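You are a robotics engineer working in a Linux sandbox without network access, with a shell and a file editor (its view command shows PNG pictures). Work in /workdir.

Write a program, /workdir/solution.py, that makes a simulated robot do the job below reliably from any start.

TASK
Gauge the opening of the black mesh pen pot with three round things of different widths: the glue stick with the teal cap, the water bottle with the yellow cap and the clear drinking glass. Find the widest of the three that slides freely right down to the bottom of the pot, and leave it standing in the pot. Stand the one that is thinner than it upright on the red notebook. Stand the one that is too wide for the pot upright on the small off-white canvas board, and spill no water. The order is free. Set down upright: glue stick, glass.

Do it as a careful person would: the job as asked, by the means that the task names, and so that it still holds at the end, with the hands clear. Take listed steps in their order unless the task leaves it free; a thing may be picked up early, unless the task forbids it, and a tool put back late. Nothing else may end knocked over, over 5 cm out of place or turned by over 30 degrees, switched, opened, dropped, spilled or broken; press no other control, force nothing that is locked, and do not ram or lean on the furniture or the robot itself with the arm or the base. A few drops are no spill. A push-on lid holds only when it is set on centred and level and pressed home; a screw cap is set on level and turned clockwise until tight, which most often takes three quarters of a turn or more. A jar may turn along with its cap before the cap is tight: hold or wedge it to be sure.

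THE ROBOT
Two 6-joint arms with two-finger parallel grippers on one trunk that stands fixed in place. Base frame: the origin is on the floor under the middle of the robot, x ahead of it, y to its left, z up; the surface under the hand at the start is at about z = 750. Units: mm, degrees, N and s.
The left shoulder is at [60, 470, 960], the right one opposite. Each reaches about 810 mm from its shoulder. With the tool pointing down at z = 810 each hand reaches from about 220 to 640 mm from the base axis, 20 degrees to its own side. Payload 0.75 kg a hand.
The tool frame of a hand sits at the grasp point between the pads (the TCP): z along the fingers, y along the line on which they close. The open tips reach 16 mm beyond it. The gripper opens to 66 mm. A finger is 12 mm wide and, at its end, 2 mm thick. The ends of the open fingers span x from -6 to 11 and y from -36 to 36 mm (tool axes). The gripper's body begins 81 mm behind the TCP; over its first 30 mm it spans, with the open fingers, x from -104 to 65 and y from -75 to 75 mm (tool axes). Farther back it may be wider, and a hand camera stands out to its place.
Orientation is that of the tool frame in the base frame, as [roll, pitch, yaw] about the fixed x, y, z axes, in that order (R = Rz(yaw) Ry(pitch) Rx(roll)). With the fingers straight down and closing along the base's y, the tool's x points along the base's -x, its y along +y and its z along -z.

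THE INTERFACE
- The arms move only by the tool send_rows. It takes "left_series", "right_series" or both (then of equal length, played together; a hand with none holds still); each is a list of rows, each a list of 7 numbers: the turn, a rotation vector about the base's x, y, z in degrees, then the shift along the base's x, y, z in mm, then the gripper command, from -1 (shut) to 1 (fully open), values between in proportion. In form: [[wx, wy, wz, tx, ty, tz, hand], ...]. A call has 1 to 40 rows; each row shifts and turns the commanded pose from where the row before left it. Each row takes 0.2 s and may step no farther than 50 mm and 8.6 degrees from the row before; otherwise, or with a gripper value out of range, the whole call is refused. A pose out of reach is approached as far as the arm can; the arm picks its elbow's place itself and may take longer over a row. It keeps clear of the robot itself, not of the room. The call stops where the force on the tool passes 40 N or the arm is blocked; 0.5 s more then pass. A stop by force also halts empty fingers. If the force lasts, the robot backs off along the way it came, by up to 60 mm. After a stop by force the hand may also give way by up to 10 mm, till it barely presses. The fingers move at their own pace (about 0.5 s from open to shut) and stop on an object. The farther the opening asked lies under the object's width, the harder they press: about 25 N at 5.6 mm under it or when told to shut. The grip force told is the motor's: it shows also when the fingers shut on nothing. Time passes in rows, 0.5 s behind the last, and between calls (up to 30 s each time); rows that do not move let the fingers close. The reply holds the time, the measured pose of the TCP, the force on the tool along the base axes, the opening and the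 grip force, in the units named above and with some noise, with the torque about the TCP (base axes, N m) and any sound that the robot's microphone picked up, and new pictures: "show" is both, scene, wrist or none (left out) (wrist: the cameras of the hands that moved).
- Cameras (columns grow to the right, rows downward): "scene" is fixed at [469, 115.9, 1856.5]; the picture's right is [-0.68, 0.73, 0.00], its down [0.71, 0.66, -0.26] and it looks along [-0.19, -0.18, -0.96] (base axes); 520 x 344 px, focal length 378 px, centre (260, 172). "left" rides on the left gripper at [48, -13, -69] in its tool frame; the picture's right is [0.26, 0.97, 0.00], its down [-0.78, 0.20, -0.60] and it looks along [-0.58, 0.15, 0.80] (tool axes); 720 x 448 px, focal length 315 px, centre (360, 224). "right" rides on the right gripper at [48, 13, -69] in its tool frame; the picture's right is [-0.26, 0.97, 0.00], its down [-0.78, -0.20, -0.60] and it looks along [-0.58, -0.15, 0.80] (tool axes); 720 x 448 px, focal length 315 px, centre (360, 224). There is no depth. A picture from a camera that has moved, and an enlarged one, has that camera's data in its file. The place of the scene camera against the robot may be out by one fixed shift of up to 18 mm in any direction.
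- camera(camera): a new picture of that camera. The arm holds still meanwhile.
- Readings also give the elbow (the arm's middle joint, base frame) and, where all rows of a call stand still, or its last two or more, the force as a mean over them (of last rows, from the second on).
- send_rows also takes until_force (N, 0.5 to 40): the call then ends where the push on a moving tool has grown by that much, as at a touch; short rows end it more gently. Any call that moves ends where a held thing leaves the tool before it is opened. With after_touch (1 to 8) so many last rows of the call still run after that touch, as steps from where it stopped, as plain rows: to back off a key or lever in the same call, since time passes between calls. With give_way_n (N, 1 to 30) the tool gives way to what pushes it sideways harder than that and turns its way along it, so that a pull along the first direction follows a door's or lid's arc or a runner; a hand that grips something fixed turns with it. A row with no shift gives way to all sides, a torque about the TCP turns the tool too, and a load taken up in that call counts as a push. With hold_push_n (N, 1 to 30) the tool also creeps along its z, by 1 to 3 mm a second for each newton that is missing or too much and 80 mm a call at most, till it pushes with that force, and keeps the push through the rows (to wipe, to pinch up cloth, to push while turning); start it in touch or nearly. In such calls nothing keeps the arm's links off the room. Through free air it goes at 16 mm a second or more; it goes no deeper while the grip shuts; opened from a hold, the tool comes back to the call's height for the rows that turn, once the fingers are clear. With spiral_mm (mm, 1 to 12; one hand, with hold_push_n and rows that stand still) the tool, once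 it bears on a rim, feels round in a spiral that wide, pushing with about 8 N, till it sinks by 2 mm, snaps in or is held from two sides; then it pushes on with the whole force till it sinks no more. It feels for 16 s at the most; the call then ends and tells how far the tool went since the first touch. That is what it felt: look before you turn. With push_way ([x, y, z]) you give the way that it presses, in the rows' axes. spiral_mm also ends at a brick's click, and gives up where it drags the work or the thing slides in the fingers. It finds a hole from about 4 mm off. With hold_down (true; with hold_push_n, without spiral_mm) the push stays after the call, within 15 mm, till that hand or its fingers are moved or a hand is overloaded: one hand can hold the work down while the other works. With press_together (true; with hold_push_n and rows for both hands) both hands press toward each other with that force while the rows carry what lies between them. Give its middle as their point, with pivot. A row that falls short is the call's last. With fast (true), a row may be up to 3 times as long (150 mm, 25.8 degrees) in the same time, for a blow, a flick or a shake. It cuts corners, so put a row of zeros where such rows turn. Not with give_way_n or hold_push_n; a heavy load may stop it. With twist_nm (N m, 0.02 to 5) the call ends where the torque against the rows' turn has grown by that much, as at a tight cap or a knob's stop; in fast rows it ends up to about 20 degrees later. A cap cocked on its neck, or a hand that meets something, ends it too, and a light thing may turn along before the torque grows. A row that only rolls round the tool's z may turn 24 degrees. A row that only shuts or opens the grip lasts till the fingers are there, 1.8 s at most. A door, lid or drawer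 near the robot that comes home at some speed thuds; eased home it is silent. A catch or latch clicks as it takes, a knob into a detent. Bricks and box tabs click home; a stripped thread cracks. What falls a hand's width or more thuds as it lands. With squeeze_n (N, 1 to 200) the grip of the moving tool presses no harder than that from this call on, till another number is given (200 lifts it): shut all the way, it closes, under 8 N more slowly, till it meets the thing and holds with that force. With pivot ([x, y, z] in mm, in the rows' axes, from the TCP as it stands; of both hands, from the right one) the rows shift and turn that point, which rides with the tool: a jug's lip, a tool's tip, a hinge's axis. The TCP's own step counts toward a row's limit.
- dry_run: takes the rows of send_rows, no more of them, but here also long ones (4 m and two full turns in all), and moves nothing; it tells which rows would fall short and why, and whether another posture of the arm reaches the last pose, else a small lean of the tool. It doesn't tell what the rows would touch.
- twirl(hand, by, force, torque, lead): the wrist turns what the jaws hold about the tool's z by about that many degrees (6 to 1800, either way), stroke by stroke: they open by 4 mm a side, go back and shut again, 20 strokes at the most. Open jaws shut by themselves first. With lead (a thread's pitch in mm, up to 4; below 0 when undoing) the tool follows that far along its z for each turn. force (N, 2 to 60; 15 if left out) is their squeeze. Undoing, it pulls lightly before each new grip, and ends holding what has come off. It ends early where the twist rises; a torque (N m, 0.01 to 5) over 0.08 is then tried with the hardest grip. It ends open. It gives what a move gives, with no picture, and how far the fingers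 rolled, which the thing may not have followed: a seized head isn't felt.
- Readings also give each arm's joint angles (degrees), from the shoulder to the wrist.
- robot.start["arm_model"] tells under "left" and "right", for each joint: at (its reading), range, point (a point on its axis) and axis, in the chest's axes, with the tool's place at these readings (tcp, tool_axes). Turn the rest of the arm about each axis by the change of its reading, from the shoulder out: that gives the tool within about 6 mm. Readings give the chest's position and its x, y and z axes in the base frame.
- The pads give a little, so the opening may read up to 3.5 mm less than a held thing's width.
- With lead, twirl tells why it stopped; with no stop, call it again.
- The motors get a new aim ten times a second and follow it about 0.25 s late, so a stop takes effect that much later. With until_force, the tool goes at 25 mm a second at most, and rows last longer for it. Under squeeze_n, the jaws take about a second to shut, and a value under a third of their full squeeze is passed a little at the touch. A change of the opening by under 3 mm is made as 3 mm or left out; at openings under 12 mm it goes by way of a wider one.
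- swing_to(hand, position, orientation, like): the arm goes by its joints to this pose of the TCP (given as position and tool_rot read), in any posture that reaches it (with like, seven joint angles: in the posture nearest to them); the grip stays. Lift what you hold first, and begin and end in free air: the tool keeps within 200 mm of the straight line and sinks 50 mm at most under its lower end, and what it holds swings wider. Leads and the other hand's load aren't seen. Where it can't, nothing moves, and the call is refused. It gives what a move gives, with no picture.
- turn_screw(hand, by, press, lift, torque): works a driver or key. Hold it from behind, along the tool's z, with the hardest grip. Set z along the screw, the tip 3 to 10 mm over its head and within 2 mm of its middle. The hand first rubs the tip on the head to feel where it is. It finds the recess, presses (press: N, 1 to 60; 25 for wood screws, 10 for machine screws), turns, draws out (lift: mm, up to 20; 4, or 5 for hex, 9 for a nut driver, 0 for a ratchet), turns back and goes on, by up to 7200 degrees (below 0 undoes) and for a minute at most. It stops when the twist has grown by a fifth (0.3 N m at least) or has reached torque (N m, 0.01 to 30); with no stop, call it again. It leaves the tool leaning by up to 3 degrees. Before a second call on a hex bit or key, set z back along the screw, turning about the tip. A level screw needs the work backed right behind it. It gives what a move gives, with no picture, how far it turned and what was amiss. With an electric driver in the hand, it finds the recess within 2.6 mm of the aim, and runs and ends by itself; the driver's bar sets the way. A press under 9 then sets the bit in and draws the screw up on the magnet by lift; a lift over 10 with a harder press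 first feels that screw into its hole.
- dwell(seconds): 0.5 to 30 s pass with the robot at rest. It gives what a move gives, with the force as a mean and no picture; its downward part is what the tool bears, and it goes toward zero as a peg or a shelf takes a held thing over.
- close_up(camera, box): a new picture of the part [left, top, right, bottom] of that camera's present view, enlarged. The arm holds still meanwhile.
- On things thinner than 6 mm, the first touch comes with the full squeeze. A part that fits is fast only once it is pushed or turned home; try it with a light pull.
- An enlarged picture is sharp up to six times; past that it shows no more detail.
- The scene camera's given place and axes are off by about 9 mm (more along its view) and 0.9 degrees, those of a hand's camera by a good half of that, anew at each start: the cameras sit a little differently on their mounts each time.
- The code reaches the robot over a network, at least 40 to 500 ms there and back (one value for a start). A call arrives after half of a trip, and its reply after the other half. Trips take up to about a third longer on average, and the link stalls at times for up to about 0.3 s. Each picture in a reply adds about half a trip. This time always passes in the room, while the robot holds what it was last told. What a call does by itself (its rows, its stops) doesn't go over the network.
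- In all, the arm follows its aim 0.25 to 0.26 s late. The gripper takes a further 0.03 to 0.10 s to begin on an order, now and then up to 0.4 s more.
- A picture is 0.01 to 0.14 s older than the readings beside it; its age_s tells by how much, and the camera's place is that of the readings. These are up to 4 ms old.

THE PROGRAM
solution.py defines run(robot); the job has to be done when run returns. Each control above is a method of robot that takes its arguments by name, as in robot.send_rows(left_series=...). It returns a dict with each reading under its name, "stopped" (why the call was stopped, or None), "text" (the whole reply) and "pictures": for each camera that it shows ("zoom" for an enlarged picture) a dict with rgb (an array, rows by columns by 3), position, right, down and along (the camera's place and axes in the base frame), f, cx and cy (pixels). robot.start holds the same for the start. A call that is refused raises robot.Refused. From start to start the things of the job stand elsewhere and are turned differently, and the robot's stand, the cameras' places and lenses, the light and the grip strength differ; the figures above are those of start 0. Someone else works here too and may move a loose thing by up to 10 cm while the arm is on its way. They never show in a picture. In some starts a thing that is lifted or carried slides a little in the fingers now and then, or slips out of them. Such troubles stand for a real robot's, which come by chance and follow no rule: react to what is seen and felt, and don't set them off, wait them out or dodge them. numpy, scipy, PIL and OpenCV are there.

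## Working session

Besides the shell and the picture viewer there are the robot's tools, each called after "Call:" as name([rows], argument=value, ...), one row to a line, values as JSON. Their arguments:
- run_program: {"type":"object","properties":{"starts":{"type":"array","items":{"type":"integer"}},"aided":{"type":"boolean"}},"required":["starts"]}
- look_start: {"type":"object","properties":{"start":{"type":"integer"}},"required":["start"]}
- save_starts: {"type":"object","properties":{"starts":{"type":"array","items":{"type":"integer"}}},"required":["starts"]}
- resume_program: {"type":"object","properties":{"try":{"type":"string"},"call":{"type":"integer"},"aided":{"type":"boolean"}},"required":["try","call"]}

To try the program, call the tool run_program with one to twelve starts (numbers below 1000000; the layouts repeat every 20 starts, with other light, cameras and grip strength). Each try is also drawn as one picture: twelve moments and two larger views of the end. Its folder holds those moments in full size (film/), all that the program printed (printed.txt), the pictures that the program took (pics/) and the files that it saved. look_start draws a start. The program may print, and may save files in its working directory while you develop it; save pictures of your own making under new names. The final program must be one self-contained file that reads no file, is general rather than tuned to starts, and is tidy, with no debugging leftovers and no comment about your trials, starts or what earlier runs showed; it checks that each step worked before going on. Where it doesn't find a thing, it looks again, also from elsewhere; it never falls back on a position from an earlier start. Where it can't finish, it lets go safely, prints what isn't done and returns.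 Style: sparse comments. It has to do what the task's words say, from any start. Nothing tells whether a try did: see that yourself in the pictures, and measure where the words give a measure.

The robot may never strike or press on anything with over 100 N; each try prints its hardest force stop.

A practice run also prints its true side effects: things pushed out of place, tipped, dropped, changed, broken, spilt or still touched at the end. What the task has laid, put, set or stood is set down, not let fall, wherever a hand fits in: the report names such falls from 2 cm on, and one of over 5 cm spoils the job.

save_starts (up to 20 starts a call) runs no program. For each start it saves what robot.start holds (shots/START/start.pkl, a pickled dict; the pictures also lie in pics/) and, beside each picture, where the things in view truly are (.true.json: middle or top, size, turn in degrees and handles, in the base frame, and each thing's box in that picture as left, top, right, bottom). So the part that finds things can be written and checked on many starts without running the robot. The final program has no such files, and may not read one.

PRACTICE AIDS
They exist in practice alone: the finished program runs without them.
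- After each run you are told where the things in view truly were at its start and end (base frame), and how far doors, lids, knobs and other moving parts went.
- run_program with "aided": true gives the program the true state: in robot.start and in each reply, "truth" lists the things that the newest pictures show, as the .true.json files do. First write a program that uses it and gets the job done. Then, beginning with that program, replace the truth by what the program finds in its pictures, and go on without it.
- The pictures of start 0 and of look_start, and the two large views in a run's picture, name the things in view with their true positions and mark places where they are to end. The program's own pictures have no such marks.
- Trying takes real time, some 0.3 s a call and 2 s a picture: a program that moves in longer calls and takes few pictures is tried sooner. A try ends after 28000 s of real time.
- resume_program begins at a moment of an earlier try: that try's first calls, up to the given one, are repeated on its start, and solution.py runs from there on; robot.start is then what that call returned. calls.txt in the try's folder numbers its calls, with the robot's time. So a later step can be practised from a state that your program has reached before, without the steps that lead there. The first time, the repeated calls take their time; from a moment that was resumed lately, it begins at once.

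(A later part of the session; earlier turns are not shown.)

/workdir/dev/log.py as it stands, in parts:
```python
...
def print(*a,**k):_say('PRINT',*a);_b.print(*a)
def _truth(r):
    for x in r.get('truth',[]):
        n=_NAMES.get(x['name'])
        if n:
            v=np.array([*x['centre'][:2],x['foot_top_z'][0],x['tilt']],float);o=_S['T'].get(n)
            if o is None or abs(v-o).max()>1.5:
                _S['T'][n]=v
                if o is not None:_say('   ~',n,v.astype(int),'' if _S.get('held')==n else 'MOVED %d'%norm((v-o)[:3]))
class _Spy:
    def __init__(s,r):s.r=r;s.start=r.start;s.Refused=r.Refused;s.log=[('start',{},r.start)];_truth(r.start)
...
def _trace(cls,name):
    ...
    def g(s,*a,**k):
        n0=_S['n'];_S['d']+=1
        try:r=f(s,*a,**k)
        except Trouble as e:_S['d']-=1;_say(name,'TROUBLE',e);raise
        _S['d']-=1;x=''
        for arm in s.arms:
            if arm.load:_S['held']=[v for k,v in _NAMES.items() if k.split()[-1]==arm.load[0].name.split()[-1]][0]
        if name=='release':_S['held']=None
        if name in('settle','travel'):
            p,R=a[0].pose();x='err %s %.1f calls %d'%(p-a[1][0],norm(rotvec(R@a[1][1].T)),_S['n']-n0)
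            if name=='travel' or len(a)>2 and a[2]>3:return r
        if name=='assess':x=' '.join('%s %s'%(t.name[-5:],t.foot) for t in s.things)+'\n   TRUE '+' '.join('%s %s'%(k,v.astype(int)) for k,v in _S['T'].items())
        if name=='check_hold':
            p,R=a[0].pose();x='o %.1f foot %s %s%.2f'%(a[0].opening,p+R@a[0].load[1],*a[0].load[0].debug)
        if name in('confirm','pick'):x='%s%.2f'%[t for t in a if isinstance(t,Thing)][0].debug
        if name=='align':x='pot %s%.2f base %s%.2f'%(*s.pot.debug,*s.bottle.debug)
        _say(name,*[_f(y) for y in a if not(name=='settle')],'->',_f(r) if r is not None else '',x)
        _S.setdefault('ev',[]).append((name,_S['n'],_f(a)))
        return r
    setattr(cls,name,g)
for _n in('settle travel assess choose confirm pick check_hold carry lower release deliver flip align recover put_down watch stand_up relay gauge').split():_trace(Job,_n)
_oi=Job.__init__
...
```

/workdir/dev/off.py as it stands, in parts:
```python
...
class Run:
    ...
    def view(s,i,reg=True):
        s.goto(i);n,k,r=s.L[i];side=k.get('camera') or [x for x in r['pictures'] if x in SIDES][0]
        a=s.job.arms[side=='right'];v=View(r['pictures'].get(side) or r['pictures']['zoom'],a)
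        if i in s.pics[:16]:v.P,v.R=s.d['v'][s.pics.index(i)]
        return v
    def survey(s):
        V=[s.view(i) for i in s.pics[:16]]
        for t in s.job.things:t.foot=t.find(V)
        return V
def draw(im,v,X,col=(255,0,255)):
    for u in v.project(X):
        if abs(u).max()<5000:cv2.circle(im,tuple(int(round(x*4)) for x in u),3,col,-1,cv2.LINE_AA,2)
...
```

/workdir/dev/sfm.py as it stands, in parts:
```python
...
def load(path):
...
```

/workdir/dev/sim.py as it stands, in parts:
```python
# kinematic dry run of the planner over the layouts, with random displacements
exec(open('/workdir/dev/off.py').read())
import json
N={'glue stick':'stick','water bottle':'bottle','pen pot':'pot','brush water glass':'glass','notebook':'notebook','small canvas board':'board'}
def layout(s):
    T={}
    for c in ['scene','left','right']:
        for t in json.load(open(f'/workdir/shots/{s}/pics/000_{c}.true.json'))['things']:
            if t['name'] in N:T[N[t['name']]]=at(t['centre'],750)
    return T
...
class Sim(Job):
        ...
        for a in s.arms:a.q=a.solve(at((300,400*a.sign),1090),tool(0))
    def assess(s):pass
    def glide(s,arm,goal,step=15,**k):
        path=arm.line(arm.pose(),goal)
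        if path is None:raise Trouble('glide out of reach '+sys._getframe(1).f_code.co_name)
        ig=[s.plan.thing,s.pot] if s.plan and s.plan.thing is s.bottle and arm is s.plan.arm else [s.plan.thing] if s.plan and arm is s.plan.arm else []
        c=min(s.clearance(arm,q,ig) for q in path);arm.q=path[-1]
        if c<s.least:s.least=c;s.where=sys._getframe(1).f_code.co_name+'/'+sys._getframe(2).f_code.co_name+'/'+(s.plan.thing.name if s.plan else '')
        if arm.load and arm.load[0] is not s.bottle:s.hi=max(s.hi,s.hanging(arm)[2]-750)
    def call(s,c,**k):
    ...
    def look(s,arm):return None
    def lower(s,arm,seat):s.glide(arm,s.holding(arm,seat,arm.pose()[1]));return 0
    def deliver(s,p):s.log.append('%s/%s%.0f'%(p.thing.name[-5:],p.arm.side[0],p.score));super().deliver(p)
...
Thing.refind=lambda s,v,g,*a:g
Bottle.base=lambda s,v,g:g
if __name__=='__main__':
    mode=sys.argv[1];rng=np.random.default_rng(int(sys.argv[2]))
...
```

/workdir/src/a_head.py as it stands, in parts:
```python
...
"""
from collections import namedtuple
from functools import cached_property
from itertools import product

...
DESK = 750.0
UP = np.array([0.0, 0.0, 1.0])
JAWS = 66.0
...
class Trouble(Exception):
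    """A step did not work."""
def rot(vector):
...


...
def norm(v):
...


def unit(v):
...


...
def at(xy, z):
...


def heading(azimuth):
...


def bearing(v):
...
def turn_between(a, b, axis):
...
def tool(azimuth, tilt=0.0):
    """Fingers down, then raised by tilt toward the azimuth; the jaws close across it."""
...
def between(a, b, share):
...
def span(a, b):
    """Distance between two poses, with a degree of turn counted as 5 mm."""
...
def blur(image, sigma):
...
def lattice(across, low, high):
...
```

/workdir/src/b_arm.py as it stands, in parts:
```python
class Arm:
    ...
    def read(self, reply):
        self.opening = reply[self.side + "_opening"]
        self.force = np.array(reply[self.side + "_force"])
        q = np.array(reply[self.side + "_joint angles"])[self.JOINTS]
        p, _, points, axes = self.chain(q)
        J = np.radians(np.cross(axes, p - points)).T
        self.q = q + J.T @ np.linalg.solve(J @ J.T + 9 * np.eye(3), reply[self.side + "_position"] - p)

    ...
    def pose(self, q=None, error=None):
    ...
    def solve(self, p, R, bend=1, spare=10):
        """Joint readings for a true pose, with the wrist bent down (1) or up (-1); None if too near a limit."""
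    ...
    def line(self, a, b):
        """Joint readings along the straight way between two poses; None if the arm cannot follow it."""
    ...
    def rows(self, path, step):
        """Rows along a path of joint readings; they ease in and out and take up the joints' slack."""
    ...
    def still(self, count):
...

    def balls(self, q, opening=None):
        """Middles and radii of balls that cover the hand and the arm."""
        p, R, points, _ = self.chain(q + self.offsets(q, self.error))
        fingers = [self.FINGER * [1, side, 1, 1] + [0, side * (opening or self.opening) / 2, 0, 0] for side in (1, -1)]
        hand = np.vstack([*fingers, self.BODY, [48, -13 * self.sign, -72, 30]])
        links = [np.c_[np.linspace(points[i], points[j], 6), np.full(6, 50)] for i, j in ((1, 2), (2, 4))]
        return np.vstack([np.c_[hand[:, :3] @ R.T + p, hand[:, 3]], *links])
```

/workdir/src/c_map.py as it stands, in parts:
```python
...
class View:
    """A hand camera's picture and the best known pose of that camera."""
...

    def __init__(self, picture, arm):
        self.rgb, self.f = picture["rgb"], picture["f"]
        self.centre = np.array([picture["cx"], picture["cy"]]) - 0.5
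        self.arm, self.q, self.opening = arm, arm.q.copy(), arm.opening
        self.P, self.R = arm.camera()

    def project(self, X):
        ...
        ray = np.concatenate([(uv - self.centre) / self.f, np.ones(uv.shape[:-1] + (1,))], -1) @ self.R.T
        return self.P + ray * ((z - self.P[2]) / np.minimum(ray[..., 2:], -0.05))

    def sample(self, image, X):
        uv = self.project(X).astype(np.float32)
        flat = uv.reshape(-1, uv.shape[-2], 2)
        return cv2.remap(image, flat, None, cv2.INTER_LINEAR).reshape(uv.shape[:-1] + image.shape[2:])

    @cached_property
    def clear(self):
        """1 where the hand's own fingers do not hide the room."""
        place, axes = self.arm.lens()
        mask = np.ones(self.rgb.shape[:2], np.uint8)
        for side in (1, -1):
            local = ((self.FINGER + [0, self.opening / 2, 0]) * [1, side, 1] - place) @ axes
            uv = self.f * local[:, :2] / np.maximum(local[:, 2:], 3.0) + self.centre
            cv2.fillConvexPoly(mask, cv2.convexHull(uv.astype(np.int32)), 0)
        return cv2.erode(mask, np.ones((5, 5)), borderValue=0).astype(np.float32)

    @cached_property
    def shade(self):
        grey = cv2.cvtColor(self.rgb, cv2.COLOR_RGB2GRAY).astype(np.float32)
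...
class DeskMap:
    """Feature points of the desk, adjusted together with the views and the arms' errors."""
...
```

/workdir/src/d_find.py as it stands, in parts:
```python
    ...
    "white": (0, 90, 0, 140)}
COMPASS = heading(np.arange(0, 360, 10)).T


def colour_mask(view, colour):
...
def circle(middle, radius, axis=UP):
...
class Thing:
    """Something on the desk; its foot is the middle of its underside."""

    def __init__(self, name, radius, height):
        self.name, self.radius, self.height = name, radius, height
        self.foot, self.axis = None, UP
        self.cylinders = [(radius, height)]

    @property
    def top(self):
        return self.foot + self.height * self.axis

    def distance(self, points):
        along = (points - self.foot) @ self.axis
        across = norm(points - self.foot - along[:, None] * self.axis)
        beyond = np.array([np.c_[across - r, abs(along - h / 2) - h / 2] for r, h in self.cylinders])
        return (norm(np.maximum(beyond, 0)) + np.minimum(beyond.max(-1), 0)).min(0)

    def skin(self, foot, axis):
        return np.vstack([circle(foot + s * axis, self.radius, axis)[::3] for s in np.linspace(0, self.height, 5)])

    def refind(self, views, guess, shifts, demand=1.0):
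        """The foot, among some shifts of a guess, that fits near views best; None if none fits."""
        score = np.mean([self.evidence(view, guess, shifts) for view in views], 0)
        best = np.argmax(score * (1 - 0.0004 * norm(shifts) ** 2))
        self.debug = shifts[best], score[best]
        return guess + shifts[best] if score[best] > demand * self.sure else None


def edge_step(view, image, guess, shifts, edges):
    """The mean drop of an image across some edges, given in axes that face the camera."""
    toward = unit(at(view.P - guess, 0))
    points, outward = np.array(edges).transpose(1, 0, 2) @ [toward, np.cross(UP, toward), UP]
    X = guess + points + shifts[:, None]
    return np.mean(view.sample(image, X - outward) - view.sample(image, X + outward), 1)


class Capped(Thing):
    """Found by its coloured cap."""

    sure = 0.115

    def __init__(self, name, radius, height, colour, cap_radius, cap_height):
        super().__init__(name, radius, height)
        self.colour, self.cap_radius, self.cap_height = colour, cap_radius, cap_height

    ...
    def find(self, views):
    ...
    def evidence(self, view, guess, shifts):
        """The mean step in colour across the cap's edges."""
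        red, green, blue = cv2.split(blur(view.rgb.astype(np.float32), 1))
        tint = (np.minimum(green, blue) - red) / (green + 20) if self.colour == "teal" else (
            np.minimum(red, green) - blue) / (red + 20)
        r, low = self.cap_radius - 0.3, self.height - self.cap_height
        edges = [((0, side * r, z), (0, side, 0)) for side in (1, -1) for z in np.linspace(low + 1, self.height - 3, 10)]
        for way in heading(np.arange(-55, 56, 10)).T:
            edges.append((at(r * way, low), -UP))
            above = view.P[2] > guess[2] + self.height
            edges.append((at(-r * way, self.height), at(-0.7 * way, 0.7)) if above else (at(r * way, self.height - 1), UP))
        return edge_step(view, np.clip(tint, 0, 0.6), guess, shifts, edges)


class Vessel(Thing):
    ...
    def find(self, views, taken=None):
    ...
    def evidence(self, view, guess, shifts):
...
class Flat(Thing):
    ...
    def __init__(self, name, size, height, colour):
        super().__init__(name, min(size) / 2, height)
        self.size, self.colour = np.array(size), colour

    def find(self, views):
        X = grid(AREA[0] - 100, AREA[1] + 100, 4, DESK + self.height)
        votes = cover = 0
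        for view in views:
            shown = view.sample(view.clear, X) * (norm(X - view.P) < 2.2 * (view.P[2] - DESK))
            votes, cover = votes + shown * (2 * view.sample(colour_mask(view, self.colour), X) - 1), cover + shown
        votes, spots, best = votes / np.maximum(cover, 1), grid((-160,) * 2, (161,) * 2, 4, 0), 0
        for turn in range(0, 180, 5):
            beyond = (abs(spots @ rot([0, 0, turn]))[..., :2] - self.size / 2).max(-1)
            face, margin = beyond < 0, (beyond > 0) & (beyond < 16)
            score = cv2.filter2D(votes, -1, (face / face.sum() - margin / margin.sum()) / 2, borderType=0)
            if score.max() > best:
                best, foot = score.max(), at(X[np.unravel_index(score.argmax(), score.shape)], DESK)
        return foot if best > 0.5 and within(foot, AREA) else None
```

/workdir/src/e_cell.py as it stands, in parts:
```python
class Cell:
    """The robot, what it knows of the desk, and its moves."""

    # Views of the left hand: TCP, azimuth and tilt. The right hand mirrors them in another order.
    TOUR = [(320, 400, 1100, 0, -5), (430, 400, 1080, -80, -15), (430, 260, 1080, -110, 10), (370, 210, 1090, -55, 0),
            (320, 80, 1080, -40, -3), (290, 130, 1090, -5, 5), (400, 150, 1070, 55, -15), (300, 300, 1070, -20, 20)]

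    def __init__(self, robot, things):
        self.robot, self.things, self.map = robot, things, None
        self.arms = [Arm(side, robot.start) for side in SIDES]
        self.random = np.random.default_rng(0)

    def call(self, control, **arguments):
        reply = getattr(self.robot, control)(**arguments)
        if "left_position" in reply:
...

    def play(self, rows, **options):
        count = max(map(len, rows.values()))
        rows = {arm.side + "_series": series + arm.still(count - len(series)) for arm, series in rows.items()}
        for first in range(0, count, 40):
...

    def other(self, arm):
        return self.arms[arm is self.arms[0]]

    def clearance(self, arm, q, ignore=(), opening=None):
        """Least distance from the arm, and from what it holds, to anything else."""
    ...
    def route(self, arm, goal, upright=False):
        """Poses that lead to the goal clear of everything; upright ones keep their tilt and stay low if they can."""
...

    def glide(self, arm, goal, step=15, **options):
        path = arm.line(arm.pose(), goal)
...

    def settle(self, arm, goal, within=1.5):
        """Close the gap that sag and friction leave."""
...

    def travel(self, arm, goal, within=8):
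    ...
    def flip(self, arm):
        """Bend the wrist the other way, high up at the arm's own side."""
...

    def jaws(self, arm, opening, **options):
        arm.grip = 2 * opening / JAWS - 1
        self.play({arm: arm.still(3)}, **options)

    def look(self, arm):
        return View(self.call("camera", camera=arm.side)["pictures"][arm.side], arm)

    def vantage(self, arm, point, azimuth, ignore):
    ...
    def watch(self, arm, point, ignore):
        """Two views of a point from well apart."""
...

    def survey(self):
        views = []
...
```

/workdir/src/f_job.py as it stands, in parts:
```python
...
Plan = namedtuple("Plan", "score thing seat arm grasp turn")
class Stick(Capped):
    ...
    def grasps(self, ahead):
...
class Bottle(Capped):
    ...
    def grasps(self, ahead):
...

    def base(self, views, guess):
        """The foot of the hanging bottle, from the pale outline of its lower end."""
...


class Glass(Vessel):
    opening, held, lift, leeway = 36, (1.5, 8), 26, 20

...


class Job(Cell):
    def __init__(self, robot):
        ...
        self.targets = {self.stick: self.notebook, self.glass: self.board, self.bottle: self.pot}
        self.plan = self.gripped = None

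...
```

```bash
cd /workdir && python3 - <<'E'
p='src/a_head.py';s=open(p).read()
s=s.replace("from collections import namedtuple\n","from collections import namedtuple\nfrom contextlib import suppress\n")
s=s.replace("from itertools import product","from itertools import combinations, product")
open(p,'w').write(s)

p='src/c_map.py';s=open(p).read()
s=s.replace('''    def __init__(self, picture, arm):''','''    def __init__(self, picture, arm, balls):''')
s=s.replace("self.arm, self.q, self.opening = arm, arm.q.copy(), arm.opening","self.arm, self.q, self.opening, self.balls = arm, arm.q.copy(), arm.opening, balls")
s=s.replace('''"""1 where the hand's own fingers do not hide the room."""''','''"""1 where neither the hand's own fingers nor the other arm hide the room."""''')
s=s.replace('''        return cv2.erode(mask, np.ones((5, 5)), borderValue=0).astype(np.float32)
''','''        for ball in self.balls:
            toward = self.P - ball[:3]
            if -toward @ self.R[:, 2] > ball[3] + 20:
                mask[self.silhouette(circle(ball[:3], ball[3] + 12, unit(toward)))] = 0
        return cv2.erode(mask, np.ones((5, 5)), borderValue=0).astype(np.float32)

    def silhouette(self, points):
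        hull = cv2.convexHull(np.clip(self.project(points), -5000, 5000).astype(np.int32))
        return cv2.fillConvexPoly(np.zeros(self.rgb.shape[:2], np.uint8), hull, 1) > 0
''')
s=s.replace('''    @cached_property
    def features(self):''','''    @cached_property
    def detail(self):
        return blur(self.shade, 0.8) - blur(self.shade, 3)

    @cached_property
    def features(self):''')
open(p,'w').write(s)

p='src/d_find.py';s=open(p).read()
s=s.replace('''    def skin(self, foot, axis):
        return np.vstack([circle(foot + s * axis, self.radius, axis)[::3] for s in np.linspace(0, self.height, 5)])
''','''    def skin(self, foot, axis, margin=0):
        return np.vstack([circle(foot + s * axis, self.radius + margin, axis)[::3]
                          for s in np.linspace(0, self.height + margin, 5)])

    def flanks(self, view, foot, heights, leans):
        """Steps of shade outward across both flanks, by sideways shift, lean and height."""
        side = unit(np.cross(UP, view.P - foot))
        axes = foot + (SHIFTS[:, None, None] + np.outer(np.radians(leans), heights))[..., None] * side
        inner, outer = ([view.sample(view.shade, axes + sign * (self.radius + step) * side + heights[:, None] * UP)
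                         for sign in (1, -1)] for step in (-1.2, 0.8))
        return np.subtract(outer, inner)
''')
s=s.replace("COMPASS = heading(np.arange(0, 360, 10)).T\n","COMPASS = heading(np.arange(0, 360, 10)).T\nSHIFTS = np.arange(-20, 20.1, 0.5)\n")
a=s.index("def edge_step(");b=s.index("class Capped")
s=s[:a]+s[b:]
s=s.replace('''        r, low = self.cap_radius - 0.3, self.height - self.cap_height
''','''        toward, r, low = unit(at(view.P - guess, 0)), self.cap_radius - 0.3, self.height - self.cap_height
''')
s=s.replace('''        return edge_step(view, np.clip(tint, 0, 0.6), guess, shifts, edges)
''','''        points, outward = np.array(edges).transpose(1, 0, 2) @ [toward, np.cross(UP, toward), UP]
        X, tint = guess + points + shifts[:, None], np.clip(tint, 0, 0.6)
        return np.mean(view.sample(tint, X - outward) - view.sample(tint, X + outward), 1)
''')
s=s.replace('''    def refind(self, views, guess, shifts, demand=1.0):
        """The foot, among some shifts of a guess, that fits near views best; None if none fits."""
        score = np.mean([self.evidence(view, guess, shifts) for view in views], 0)''','''    def refind(self, view, guess, shifts, demand=1.0):
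        """The foot, among some shifts of a guess, that fits a near view best; None if none fits."""
        score = self.evidence(view, guess, shifts)''')
open(p,'w').write(s)

p='src/e_cell.py';s=open(p).read()
s=s.replace('''(300, 300, 1070, -20, 20)]
''','''(300, 300, 1070, -20, 20),
            (380, 330, 1090, -80, 5)]
''')
s=s.replace('''The right hand mirrors them in another order.''','''The right hand mirrors them. The last is where a hand rests.''')
a=s.index("    def play(");b=s.index("    def other(")
s=s[:a]+'''    def play(self, rows):
        """False if the force reading ended the move, as friction alone may do in a stretched arm."""
        count = max(map(len, rows.values()))
        series = {arm.side + "_series": part + arm.still(count - len(part)) for arm, part in rows.items()}
        for first in range(0, count, 40):
            stopped = self.call("send_rows", **{name: part[first:first + 40] for name, part in series.items()})["stopped"]
            if stopped and "force" not in stopped:
                raise Trouble(stopped)
            if stopped:
                for arm in rows:
                    arm.slack = np.zeros(6)
                return False
        return True

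'''+s[b:]
a=s.index("    def glide(");b=s.index("    def settle(")
s=s[:a]+'''    def glide(self, arm, goal, step=15):
        for _ in range(3):
            path = arm.line(arm.pose(), goal)
            if path is None:
                raise Trouble("a pose is out of reach")
            if self.play({arm: arm.rows(path, step)}):
                return
        raise Trouble("something is in the way")

'''+s[b:]
s=s.replace('''    def jaws(self, arm, opening, **options):
        arm.grip = 2 * opening / JAWS - 1
        self.play({arm: arm.still(3)}, **options)

    def look(self, arm):
        return View(self.call("camera", camera=arm.side)["pictures"][arm.side], arm)
''','''    def jaws(self, arm, opening):
        arm.grip = 2 * opening / JAWS - 1
        if not any(self.play({arm: arm.still(3)}) for _ in range(3)):
            raise Trouble("the fingers are held up")

    def look(self, arm):
        other = self.other(arm)
        return View(self.call("camera", camera=arm.side)["pictures"][arm.side], arm, other.balls(other.q))
''')
a=s.index("    def survey(")
s=s[:a]+'''    def stop(self, arm, number):
        x, y, z, azimuth, tilt = self.TOUR[number]
        return at((x, y * arm.sign), z), tool(azimuth * arm.sign, tilt)

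    def survey(self):
        views = []
        for numbers in zip(range(9), (0, 4, 5, 7, 1, 2, 3, 6, 8)):
            goals = {arm: arm.solve(*self.stop(arm, number), spare=0) for arm, number in zip(self.arms, numbers)}
            if not any(self.play({arm: arm.rows(np.linspace(arm.q, q, 12), 30) + arm.still(1)
                                  for arm, q in goals.items()}) for _ in range(3)):
                raise Trouble("something is in the way")
            views += [self.look(arm) for arm in self.arms]
        self.map = self.map or DeskMap(views, self.arms)
        self.posts = dict(zip(self.arms, views[-2:]))
        return views

    def survey_alone(self, arm):
        views = []
        for number in range(9):
            with suppress(Trouble):
                if self.clearance(arm, arm.solve(*self.stop(arm, number), spare=0)) > 35:
                    self.travel(arm, self.stop(arm, number), 30)
                    views.append(self.look(arm))
        self.posts[arm] = self.look(arm)
        return views

    def disturbed(self, arm, handled):
        """The things that the resting other hand no longer sees as it did."""
        before, after = self.posts[self.other(arm)], self.look(self.other(arm))
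        shown = cv2.erode(before.clear * after.clear, np.ones((7, 7))) > 0
        for foot in [handled.foot] + ([arm.hanging] if arm.load else []):
            shown &= ~after.silhouette(handled.skin(foot - 15 * UP, UP, 25))
        things, self.debug = [], {}
        for thing in self.things:
            if thing is not handled and thing.foot is not None:
                mask = shown & after.silhouette(thing.skin(thing.foot, thing.axis, 30 if thing.height < 20 else 5))
                a, b = before.detail[mask], after.detail[mask]
                change = (a - b) @ (a - b) / (a @ a + b @ b + 0.0003 * len(a) + 0.1)
                self.debug[thing.name[-4:]] = change, len(a), (a @ a) / (len(a) + 1)
                if change > 0.5:
                    things.append(thing)
        return things

'''
s=s.replace("self.robot, self.things, self.map = robot, things, None","self.robot, self.things, self.map, self.posts = robot, things, None, {}")
open(p,'w').write(s)

p='src/b_arm.py';s=open(p).read()
s=s.replace('''    def balls(self, q, opening=None):''','''    @property
    def hanging(self):
        """The foot of what the hand holds."""
        p, R = self.pose()
        return p + R @ self.load[1]

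    def holding(self, foot, R):
        return foot - R @ self.load[1], R

    def balls(self, q, opening=None):''')
s=s.replace('''        self.force = np.array(reply[self.side + "_force"])\n''','')
open(p,'w').write(s)

p='src/f_job.py';s=open(p).read()
a=s.index("    def base(");b=s.index("class Glass")
s=s[:a].rstrip()+"\n\n\n"+s[b:]
a=s.index("        self.plan = self.gripped")
s=s[:a]+'''        self.plan, self.ground = None, []

    def clear_hands(self):
        if self.plan:
            if self.plan.arm.load:
                self.put_down(self.plan.arm)
            self.withdraw(self.plan.arm)
            self.plan = None
        for arm in sorted(self.arms, key=lambda arm: -arm.bend):
            if arm.bend < 0:
                self.flip(arm)
            if self.map:
                self.travel(arm, self.stop(arm, 0), 30)
            if arm.grip < 1:
                self.jaws(arm, JAWS)

    def withdraw(self, arm):
        """Rise straight up, in case something nearby has been moved."""
        p, R = arm.pose()
        least, top = min(self.clearance(arm, arm.q) - 2, 20), None
        for z in np.arange(p[2] + 25, 1070, 25):
            q = arm.solve(at(p, z), R, arm.bend)
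            if q is None or q[2] < 50 or self.clearance(arm, q) < least:
                break
            top = at(p, z)
        if top is not None:
            self.glide(arm, (top, R), 20)

    def locate(self, things, views):
        for thing in things:
            thing.foot = thing.find(views, self.bottle.foot) if isinstance(thing, Vessel) else thing.find(views)
            if thing.foot is not None and thing.foot[2] < DESK + 3:
                self.ground.append(thing.foot)

    def relocate(self, arm, things):
        """Find things again with the other hand; what it does not find is still avoided where it was."""
        feet = [thing.foot for thing in things]
        self.locate(things, self.survey_alone(self.other(arm)))
        for thing, foot in zip(things, feet):
            if thing.foot is None:
                thing.foot = foot
                raise Trouble(f"the {thing.name} has been moved out of sight")

    def seat(self, target):
        return target.foot + 4 * UP if target is self.pot else target.top

    def done(self, thing):
        target = self.targets[thing]
        if thing.foot is None or target.foot is None:
            return False
        gap = thing.foot - self.seat(target)
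        return abs(gap[2]) < 7 and norm(gap[:2]) < (12 if target is self.pot else target.radius - thing.radius * 0.75)

    def vacant(self, thing):
        """Spots of bare desk for a thing, between places where things have stood."""
        ends = np.unique(np.round(np.array(self.ground) / 10) * 10, axis=0)
        spots = np.vstack([np.linspace(a, b, 7) for a, b in combinations(ends, 2)])
        spots = [thing.foot] + [at(spot * 20, DESK) for spot in np.unique(np.round(spots[:, :2] / 20), axis=0)]
        others = [other for other in self.things if other is not thing and other.foot is not None]
        return [spot for spot in spots if all(other.distance(spot[None])[0] > thing.radius + 12 for other in others)]

    def room(self, arm, thing, poses, bend):
        """The clearance at some poses, and what it costs that the arm is stretched there."""
        joints = [arm.solve(*pose, bend) for pose in poses]
        if any(q is None for q in joints):
            return -np.inf, 0
        return (min(35, *(self.clearance(arm, q, [thing], thing.opening) for q in joints)),
                max(0, *(70 - q[2] for q in joints)) / 3)

    def plans(self, thing, seat):
        """Arms and grasps that take a thing to a seat, with the turn on the way."""
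        for arm in self.arms:
            ahead = bearing(thing.foot - arm.shoulder)
            sweep = bearing(seat - arm.shoulder) - ahead
            for grasp in thing.grasps(ahead):
                p = thing.foot + grasp.offset
                first, strain = self.room(arm, thing, [(p + s * grasp.back, grasp.R) for s in (0, 0.5, 1)], grasp.bend)
                for extra in (0, 30, -30, 60, -60) if first > 6 else ():
                    turn = rot(UP * (sweep + extra))
                    p, rise = seat + turn @ grasp.offset, UP * (135 if thing is self.bottle else 40)
                    poses = [(p + shift, turn @ grasp.R) for shift in (0, rise, turn @ grasp.back)]
                    last, more = self.room(arm, thing, poses, grasp.bend)
                    if last > 6:
                        score = min(first, last) - grasp.cost - abs(extra) / 8 - max(strain, more)
                        yield Plan(score, thing, seat, arm, grasp, turn)
                    if last >= first:
                        break

    def choose(self, things, doubt):
        """The best next move, with the tall bottle late; after failures, chance has a say."""
        plans = [plan for thing in things if thing.foot is not None and self.targets[thing].foot is not None
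                 for plan in self.plans(thing, self.seat(self.targets[thing]))]
        if not plans:
            raise Trouble("nothing that is left can be found and reached")
        return max(plans, key=lambda plan: plan.score - 24 * (plan.thing is self.bottle) + self.random.normal(0, doubt))

    def confirm(self, arm, thing):
        foot = thing.refind(self.look(arm), thing.foot, lattice(14, -3, 3))
        if foot is None:
            raise Trouble(f"the {thing.name} is not where it was")
        for other in self.disturbed(arm, thing):
            raise Trouble(f"the {other.name} is not where it was")
        return at(foot, thing.foot[2])

    def pick(self, thing, arm, grasp):
        if arm.bend != grasp.bend:
            self.flip(arm)
        self.jaws(arm, thing.opening)
        self.travel(arm, (thing.foot + grasp.offset + grasp.back, grasp.R), 4)
        for share in (0.6, 0):
            thing.foot = self.confirm(arm, thing)
            goal = thing.foot + grasp.offset + share * grasp.back, grasp.R
            self.glide(arm, goal, 10)
        self.settle(arm, goal, 2)
        self.jaws(arm, 0)
        p, R = arm.pose()
        self.gripped = R.T @ (thing.foot - p)
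        self.gripped[1] = -grasp.offset @ grasp.R[:, 1]
        arm.load = thing, self.gripped, R.T @ UP
        if not self.has_hold(arm):
            raise Trouble(f"the {thing.name} is not in the fingers")

    def has_hold(self, arm):
        low, high = arm.load[0].held
        return low < arm.opening < high

    def check_hold(self, arm):
        """Follow the load as it slides down in the fingers; True if it has done so."""
        thing, before, axis = arm.load
        p, R = arm.pose()
        foot = thing.refind(self.look(arm), p + R @ self.gripped, lattice(2, -34, 3), 0.7)
        if not self.has_hold(arm):
            raise Trouble(f"the {thing.name} has slipped out")
        slid = 0 if foot is None else (p + R @ self.gripped - foot)[2]
        if slid < norm(before - self.gripped) + 6:
            return False
        arm.load = thing, self.gripped - slid * axis, axis
        if slid > thing.leeway:
            raise Trouble(f"the {thing.name} has slid too far")
        return True

    def check_desk(self, arm):
        """Follow things that someone moves; True if there were any."""
        things = self.disturbed(arm, arm.load[0])
        if things:
            self.relocate(arm, things)
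        return bool(things)

    def carry(self, arm, foot, R, checks=()):
        """Raise the load and take it level to a place, in short legs; False as soon as a check notes a change."""
        start = arm.pose()
        way = [arm.holding(at(arm.hanging, foot[2]), start[1])]
        for rising in (True, False):
            if not rising:
                start, way = arm.pose(), self.route(arm, arm.holding(foot, R), True)
            for a, b in zip([start] + way, way):
                for share in np.linspace(0, 1, int(span(a, b) / 70 + 1.93))[1:]:
                    self.glide(arm, between(a, b, share), 9)
                    if any(check(arm) for check in checks):
                        return False
        return True

    def lower(self, arm, seat, R):
        """Go down until the load bears on something; returns the height left above the seat."""
        goal, pressed = arm.holding(seat, R)[0], 0
        for _ in range(40):
            before = arm.pose()[0][2]
            step = np.clip((before - goal[2]) / 3, 4, 10)
            self.glide(arm, (at(goal, before - step), R), 6)
            sunk = before - arm.pose()[0][2]
            pressed = pressed + step - sunk if sunk < 0.45 * step else 0
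            if not self.has_hold(arm):
                raise Trouble(f"the {arm.load[0].name} has slipped out")
            if pressed > 7 or before - sunk < goal[2] - 22:
                break
        return arm.pose()[0][2] - goal[2]

    def release(self, arm):
        thing, grasp = arm.load[0], self.plan.grasp
        p, R = arm.pose()
        self.jaws(arm, thing.opening)
        thing.foot, arm.load = at(arm.hanging, min(arm.hanging[2], DESK + 13)), None
        self.glide(arm, (p + R @ grasp.R.T @ grasp.back, R), 10)

    def put_down(self, arm):
        """Stand the load on the nearest bare spot, if it is still held, and let go."""
        thing, here, R = arm.load[0], arm.hanging, arm.pose()[1]
        spots = sorted(self.vacant(thing), key=lambda spot: norm(spot - at(here, DESK)) + norm(spot - thing.foot) / 2)
        for spot in spots[:40]:
            if not self.has_hold(arm):
                break
            goal = arm.holding(spot, rot(UP * turn_between(here - arm.shoulder, spot - arm.shoulder, UP)) @ R)
            if self.room(arm, thing, [goal], arm.bend)[0] > 6:
                with suppress(Trouble):
                    height = self.pot.height + 25 if here[2] > DESK + 60 else thing.lift
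                    self.carry(arm, spot + height * UP, goal[1])
                    if self.lower(arm, spot, goal[1]) < 30:
                        break
        else:
            self.lower(arm, at(arm.hanging, DESK), arm.pose()[1])
        self.release(arm)

    def align(self, arm):
        """The shift that centres the hanging bottle over the pot, as the other hand sees them; None if it sees no pot."""
        sides, gaps, self.debug2 = [], [], []
        for view in self.watch(self.other(arm), self.pot.top + 30 * UP, [self.bottle, self.pot]):
            pot = np.tanh(self.pot.flanks(view, self.pot.foot, np.arange(15, 90, 2), [0]) / 0.2).mean((0, 3))[:, 0]
            steps = self.bottle.flanks(view, at(self.pot.foot, arm.hanging[2]), np.arange(6, 135, 2), np.arange(-4, 4.1, 0.5))
            bottle = np.tanh(abs(ndimage.uniform_filter1d(steps, 5)) / 0.3).mean((0, 3)).max(1)
            self.debug2.append('%.1f/%.2f %.1f/%.2f' % (SHIFTS[pot.argmax()], pot.max(), SHIFTS[bottle.argmax()], bottle.max()))
            if pot.max() < 0.3:
                return None
            sides.append(unit(np.cross(UP, view.P - self.pot.foot)))
            gaps.append(SHIFTS[[pot.argmax(), bottle.argmax()]])
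        pot, bottle = np.linalg.lstsq(sides, gaps, 0.1)[0].T
        self.pot.foot = self.pot.foot + pot
        return pot - bottle

    def insert(self, arm, R):
        """Try the bottle in the pot; True if it slides right down."""
        if not self.carry(arm, self.pot.top + 26 * UP, R, [self.check_hold]):
            return False
        shift = self.align(arm)
        if shift is None:
            self.relocate(arm, [self.pot])
            return False
        return self.lower(arm, at(arm.hanging + shift, self.seat(self.pot)[2]), R) < 25

    def stand(self, arm, target, R):
        """Stand the load on the middle of something flat; True if that is still in place."""
        if not self.carry(arm, target.foot + arm.load[0].lift * UP, R, [self.check_hold, self.check_desk]):
            return False
        return self.lower(arm, target.top, R) < 25 and not self.check_desk(arm)

    def deliver(self, plan):
        self.plan, arm, target, R = plan, plan.arm, self.targets[plan.thing], plan.turn @ plan.grasp.R
        self.pick(plan.thing, arm, plan.grasp)
        if not any(self.insert(arm, R) if target is self.pot else self.stand(arm, target, R) for _ in range(6)):
            raise Trouble(f"the {plan.thing.name} does not come to rest in its place")
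        self.release(arm)

    def assess(self):
        self.clear_hands()
        self.locate(self.things, self.survey())
        return [thing for thing in self.targets if not self.done(thing)]

    def work(self):
        left, failures = list(self.targets), 0
        for _ in range(12):
            try:
                left = self.assess()
                if not left:
                    return
                self.deliver(self.choose(left, min(failures, 3)))
            except (Trouble, self.robot.Refused) as trouble:
                failures += 1
                print("Looking again:", trouble)
        with suppress(Trouble, self.robot.Refused):
            left = self.assess()
        if left:
            print("Not done:", ", ".join(thing.name for thing in left))


def run(robot):
    Job(robot).work()


'''
open(p,'w').write(s)

p='src/d_find.py';s=open(p).read()
s=s.replace('''        self.size, self.colour = np.array(size), colour
''','''        self.size, self.colour, self.turn = np.array(size), colour, 0

    def distance(self, points):
        return (abs((points - self.foot) @ rot(self.turn * UP))[..., :2] - self.size / 2).max(-1)
''')
s=s.replace("best, foot = score.max(), at(X[np.unravel_index(score.argmax(), score.shape)], DESK)","best, self.turn, foot = score.max(), turn, at(X[np.unravel_index(score.argmax(), score.shape)], DESK)")
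open(p,'w').write(s)

p='dev/log.py';s=open(p).read()
s=s.replace("if name in('confirm','pick'):","if name in('confirm',):")
s=s.replace("if name=='align':x='pot %s%.2f base %s%.2f'%(*s.pot.debug,*s.bottle.debug)","if name=='align':x=' '.join(s.debug2)+' true %s'%_S.get('rel')\n        if name=='disturbed':x=' '.join('%s %.2f/%d'%(k,*v[:2]) for k,v in s.debug.items())")
s=s.replace("if name=='assess':x=","if name=='locate':a=();x=")
s=s.replace("assess choose confirm","locate disturbed relocate choose confirm")
s=s.replace("def _truth(r):\n","def _truth(r):\n    T={x['name']:np.array(x['centre']) for x in r.get('truth',[])}\n    if all(k in T for k in('lid','water bottle','pen pot')):_S['rel']=(T['pen pot']-2*T['water bottle']+T['lid'])[:2]\n")
open(p,'w').write(s)

p='dev/sim.py';s=open(p).read()
s=s.replace("    def assess(s):pass\n","""    def survey(s):
        for a in s.arms:a.q=a.solve(*s.stop(a,8))
    def locate(s,things,views):s.ground+=[t.foot for t in things if t.foot[2]<753]
    def disturbed(s,*a):return []
    def align(s,arm):s.watch(s.other(arm),s.pot.top+30*UP,[s.bottle,s.pot]);return np.zeros(3)
""")
s=s.replace("s.hanging(arm)","arm.hanging").replace("def lower(s,arm,seat):s.glide(arm,s.holding(arm,seat,arm.pose()[1]));return 0","def lower(s,arm,seat,R):s.glide(arm,arm.holding(seat,R));return 0")
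s=s.replace("Bottle.base=lambda s,v,g:g\n","")
s=s.replace("T[N[t['name']]]=at(t['centre'],750)","T[N[t['name']]]=at(t['centre'],750)")
open(p,'w').write(s)
p='dev/off.py';s=open(p).read()
s=s.replace("r['pictures']['zoom'],a)","r['pictures']['zoom'],a,s.job.other(a).balls(s.job.other(a).q))").replace("s.pics[:16]","s.pics[:len(s.d['v'])]")
open(p,'w').write(s)
E
export OMP_NUM_THREADS=1 OPENBLAS_NUM_THREADS=1; (python3 dev/sim.py plain 0 0 10 > /tmp/a.txt 2>&1 & python3 dev/sim.py plain 0 10 20 > /tmp/b.txt 2>&1; wait); cat /tmp/a.txt /tmp/b.txt
```

```text
0  glass/r33 stick/l30 ottle/r35 V60:196,196 least 27 withdraw/clear_hands/glue stick hi 34 3s
1  glass/r35 stick/l34 ottle/l35 V60:196,246 least 20 travel/clear_hands/ hi 34 5s
2  stick/l33 glass/r31 ottle/l35 V60:196,196 least 25 carry/stand/glass hi 34 3s
3  glass/r35 stick/l34 ottle/l35 V60:246,246 least 33 carry/stand/glue stick hi 34 3s
4  stick/l35 glass/r35 ottle/l35 V60:196,246 least 42 travel/flip/ hi 34 4s
5  stick/l33 glass/r31 ottle/r35 V60:246,196 least 23 travel/clear_hands/ hi 34 4s
6  stick/l35 ottle/l35 V60:195,195 glass/r31 least 23 travel/clear_hands/ hi 34 4s
7  glass/r34 stick/l30 ottle/r35 V60:196,196 least 39 lower/insert/water bottle hi 34 2s
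8  glass/r29 ottle/l35 V60:196,196 stick/l24 least 23 carry/stand/glue stick hi 34 6s
9  glass/r35 ottle/l35 V60:196,196 stick/l-2 least 10 pick/deliver/glue stick hi 34 5s
10  stick/l33 glass/r19 ottle/r35 V60:196,196 least 25 carry/stand/glass hi 34 3s
11  glass/r35 stick/l25 ottle/l35 V60:245,196 least 27 travel/pick/glue stick hi 34 4s
12  stick/l35 glass/r30 ottle/r35 V60:196,196 least 37 lower/insert/water bottle hi 34 4s
13  stick/l35 glass/r29 ottle/l35 V60:306,246 least 28 carry/stand/glass hi 34 5s
14  glass/r34 stick/l33 ottle/r35 V60:245,195 least 20 carry/stand/glass hi 34 7s
15  glass/r34 stick/l33 ottle/r35 V60:196,196 least 37 pick/deliver/glue stick hi 34 2s
16  glass/r35 stick/l28 ottle/r35 V60:196,196 least 39 lower/insert/water bottle hi 34 3s
17  stick/l31 glass/r30 ottle/l35 V60:245,245 least 31 lower/insert/water bottle hi 34 4s
18  glass/r35 stick/l33 ottle/r35 V60:196,196 least 34 travel/watch/water bottle hi 34 3s
19  stick/l35 glass/r35 ottle/l35 V60:196,196 least 37 lower/insert/water bottle hi 34 4s
```

```bash
cd /workdir && python3 - <<'E'
p='src/f_job.py';s=open(p).read()
a=s.index("    def choose(");b=s.index("    def confirm(")
s=s[:a]+'''    def best_plan(self, thing, doubt=0):
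        plans = self.plans(thing, self.seat(self.targets[thing]))
        return max(plans, key=lambda plan: plan.score + self.random.normal(0, doubt), default=None)

    def prospect(self, plan, things):
        """How well a move goes, and the other moves after it. The tall bottle is best left till last."""
        foot, plan.thing.foot = plan.thing.foot, plan.seat
        later = [self.best_plan(thing) for thing in things if thing is not plan.thing]
        plan.thing.foot = foot
        return plan.score + sum(other.score if other else -60 for other in later) - 8 * (plan.thing is self.bottle)

    def choose(self, things, doubt):
        """The next move; after failures, chance has a say."""
        things = [thing for thing in things if thing.foot is not None and self.targets[thing].foot is not None]
        plans = list(filter(None, (self.best_plan(thing, doubt) for thing in things)))
        if not plans:
            raise Trouble("nothing that is left can be found and reached")
        return max(plans, key=lambda plan: self.prospect(plan, things) + self.random.normal(0, 3 * doubt))

'''+s[b:]
open(p,'w').write(s)
E
export OMP_NUM_THREADS=1 OPENBLAS_NUM_THREADS=1; for n in 6 8 9 10; do python3 dev/sim.py plain 0 $n $((n+1)); done; cat src/*.py dev/log.py > solution.py; (timeout 900 python3 dev/sim.py move 1 0 80 > /tmp/a.txt 2>&1 & timeout 900 python3 dev/sim.py move 2 0 80 > /tmp/b.txt 2>&1 &) 
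```

```text
6  ottle/l35 V60:195,195 stick/l30 glass/r31 least 23 travel/clear_hands/ hi 34 9s
8  ottle/l35 V60:196,196 stick/l24 glass/r35 least 21 carry/stand/glue stick hi 34 11s
9  stick/l9 glass/r35 ottle/l35 V60:196,196 least 20 pick/deliver/glue stick hi 34 8s
10  ottle/r35 V60:196,196 stick/l33 glass/r35 least 30 travel/watch/water bottle hi 34 8s
```

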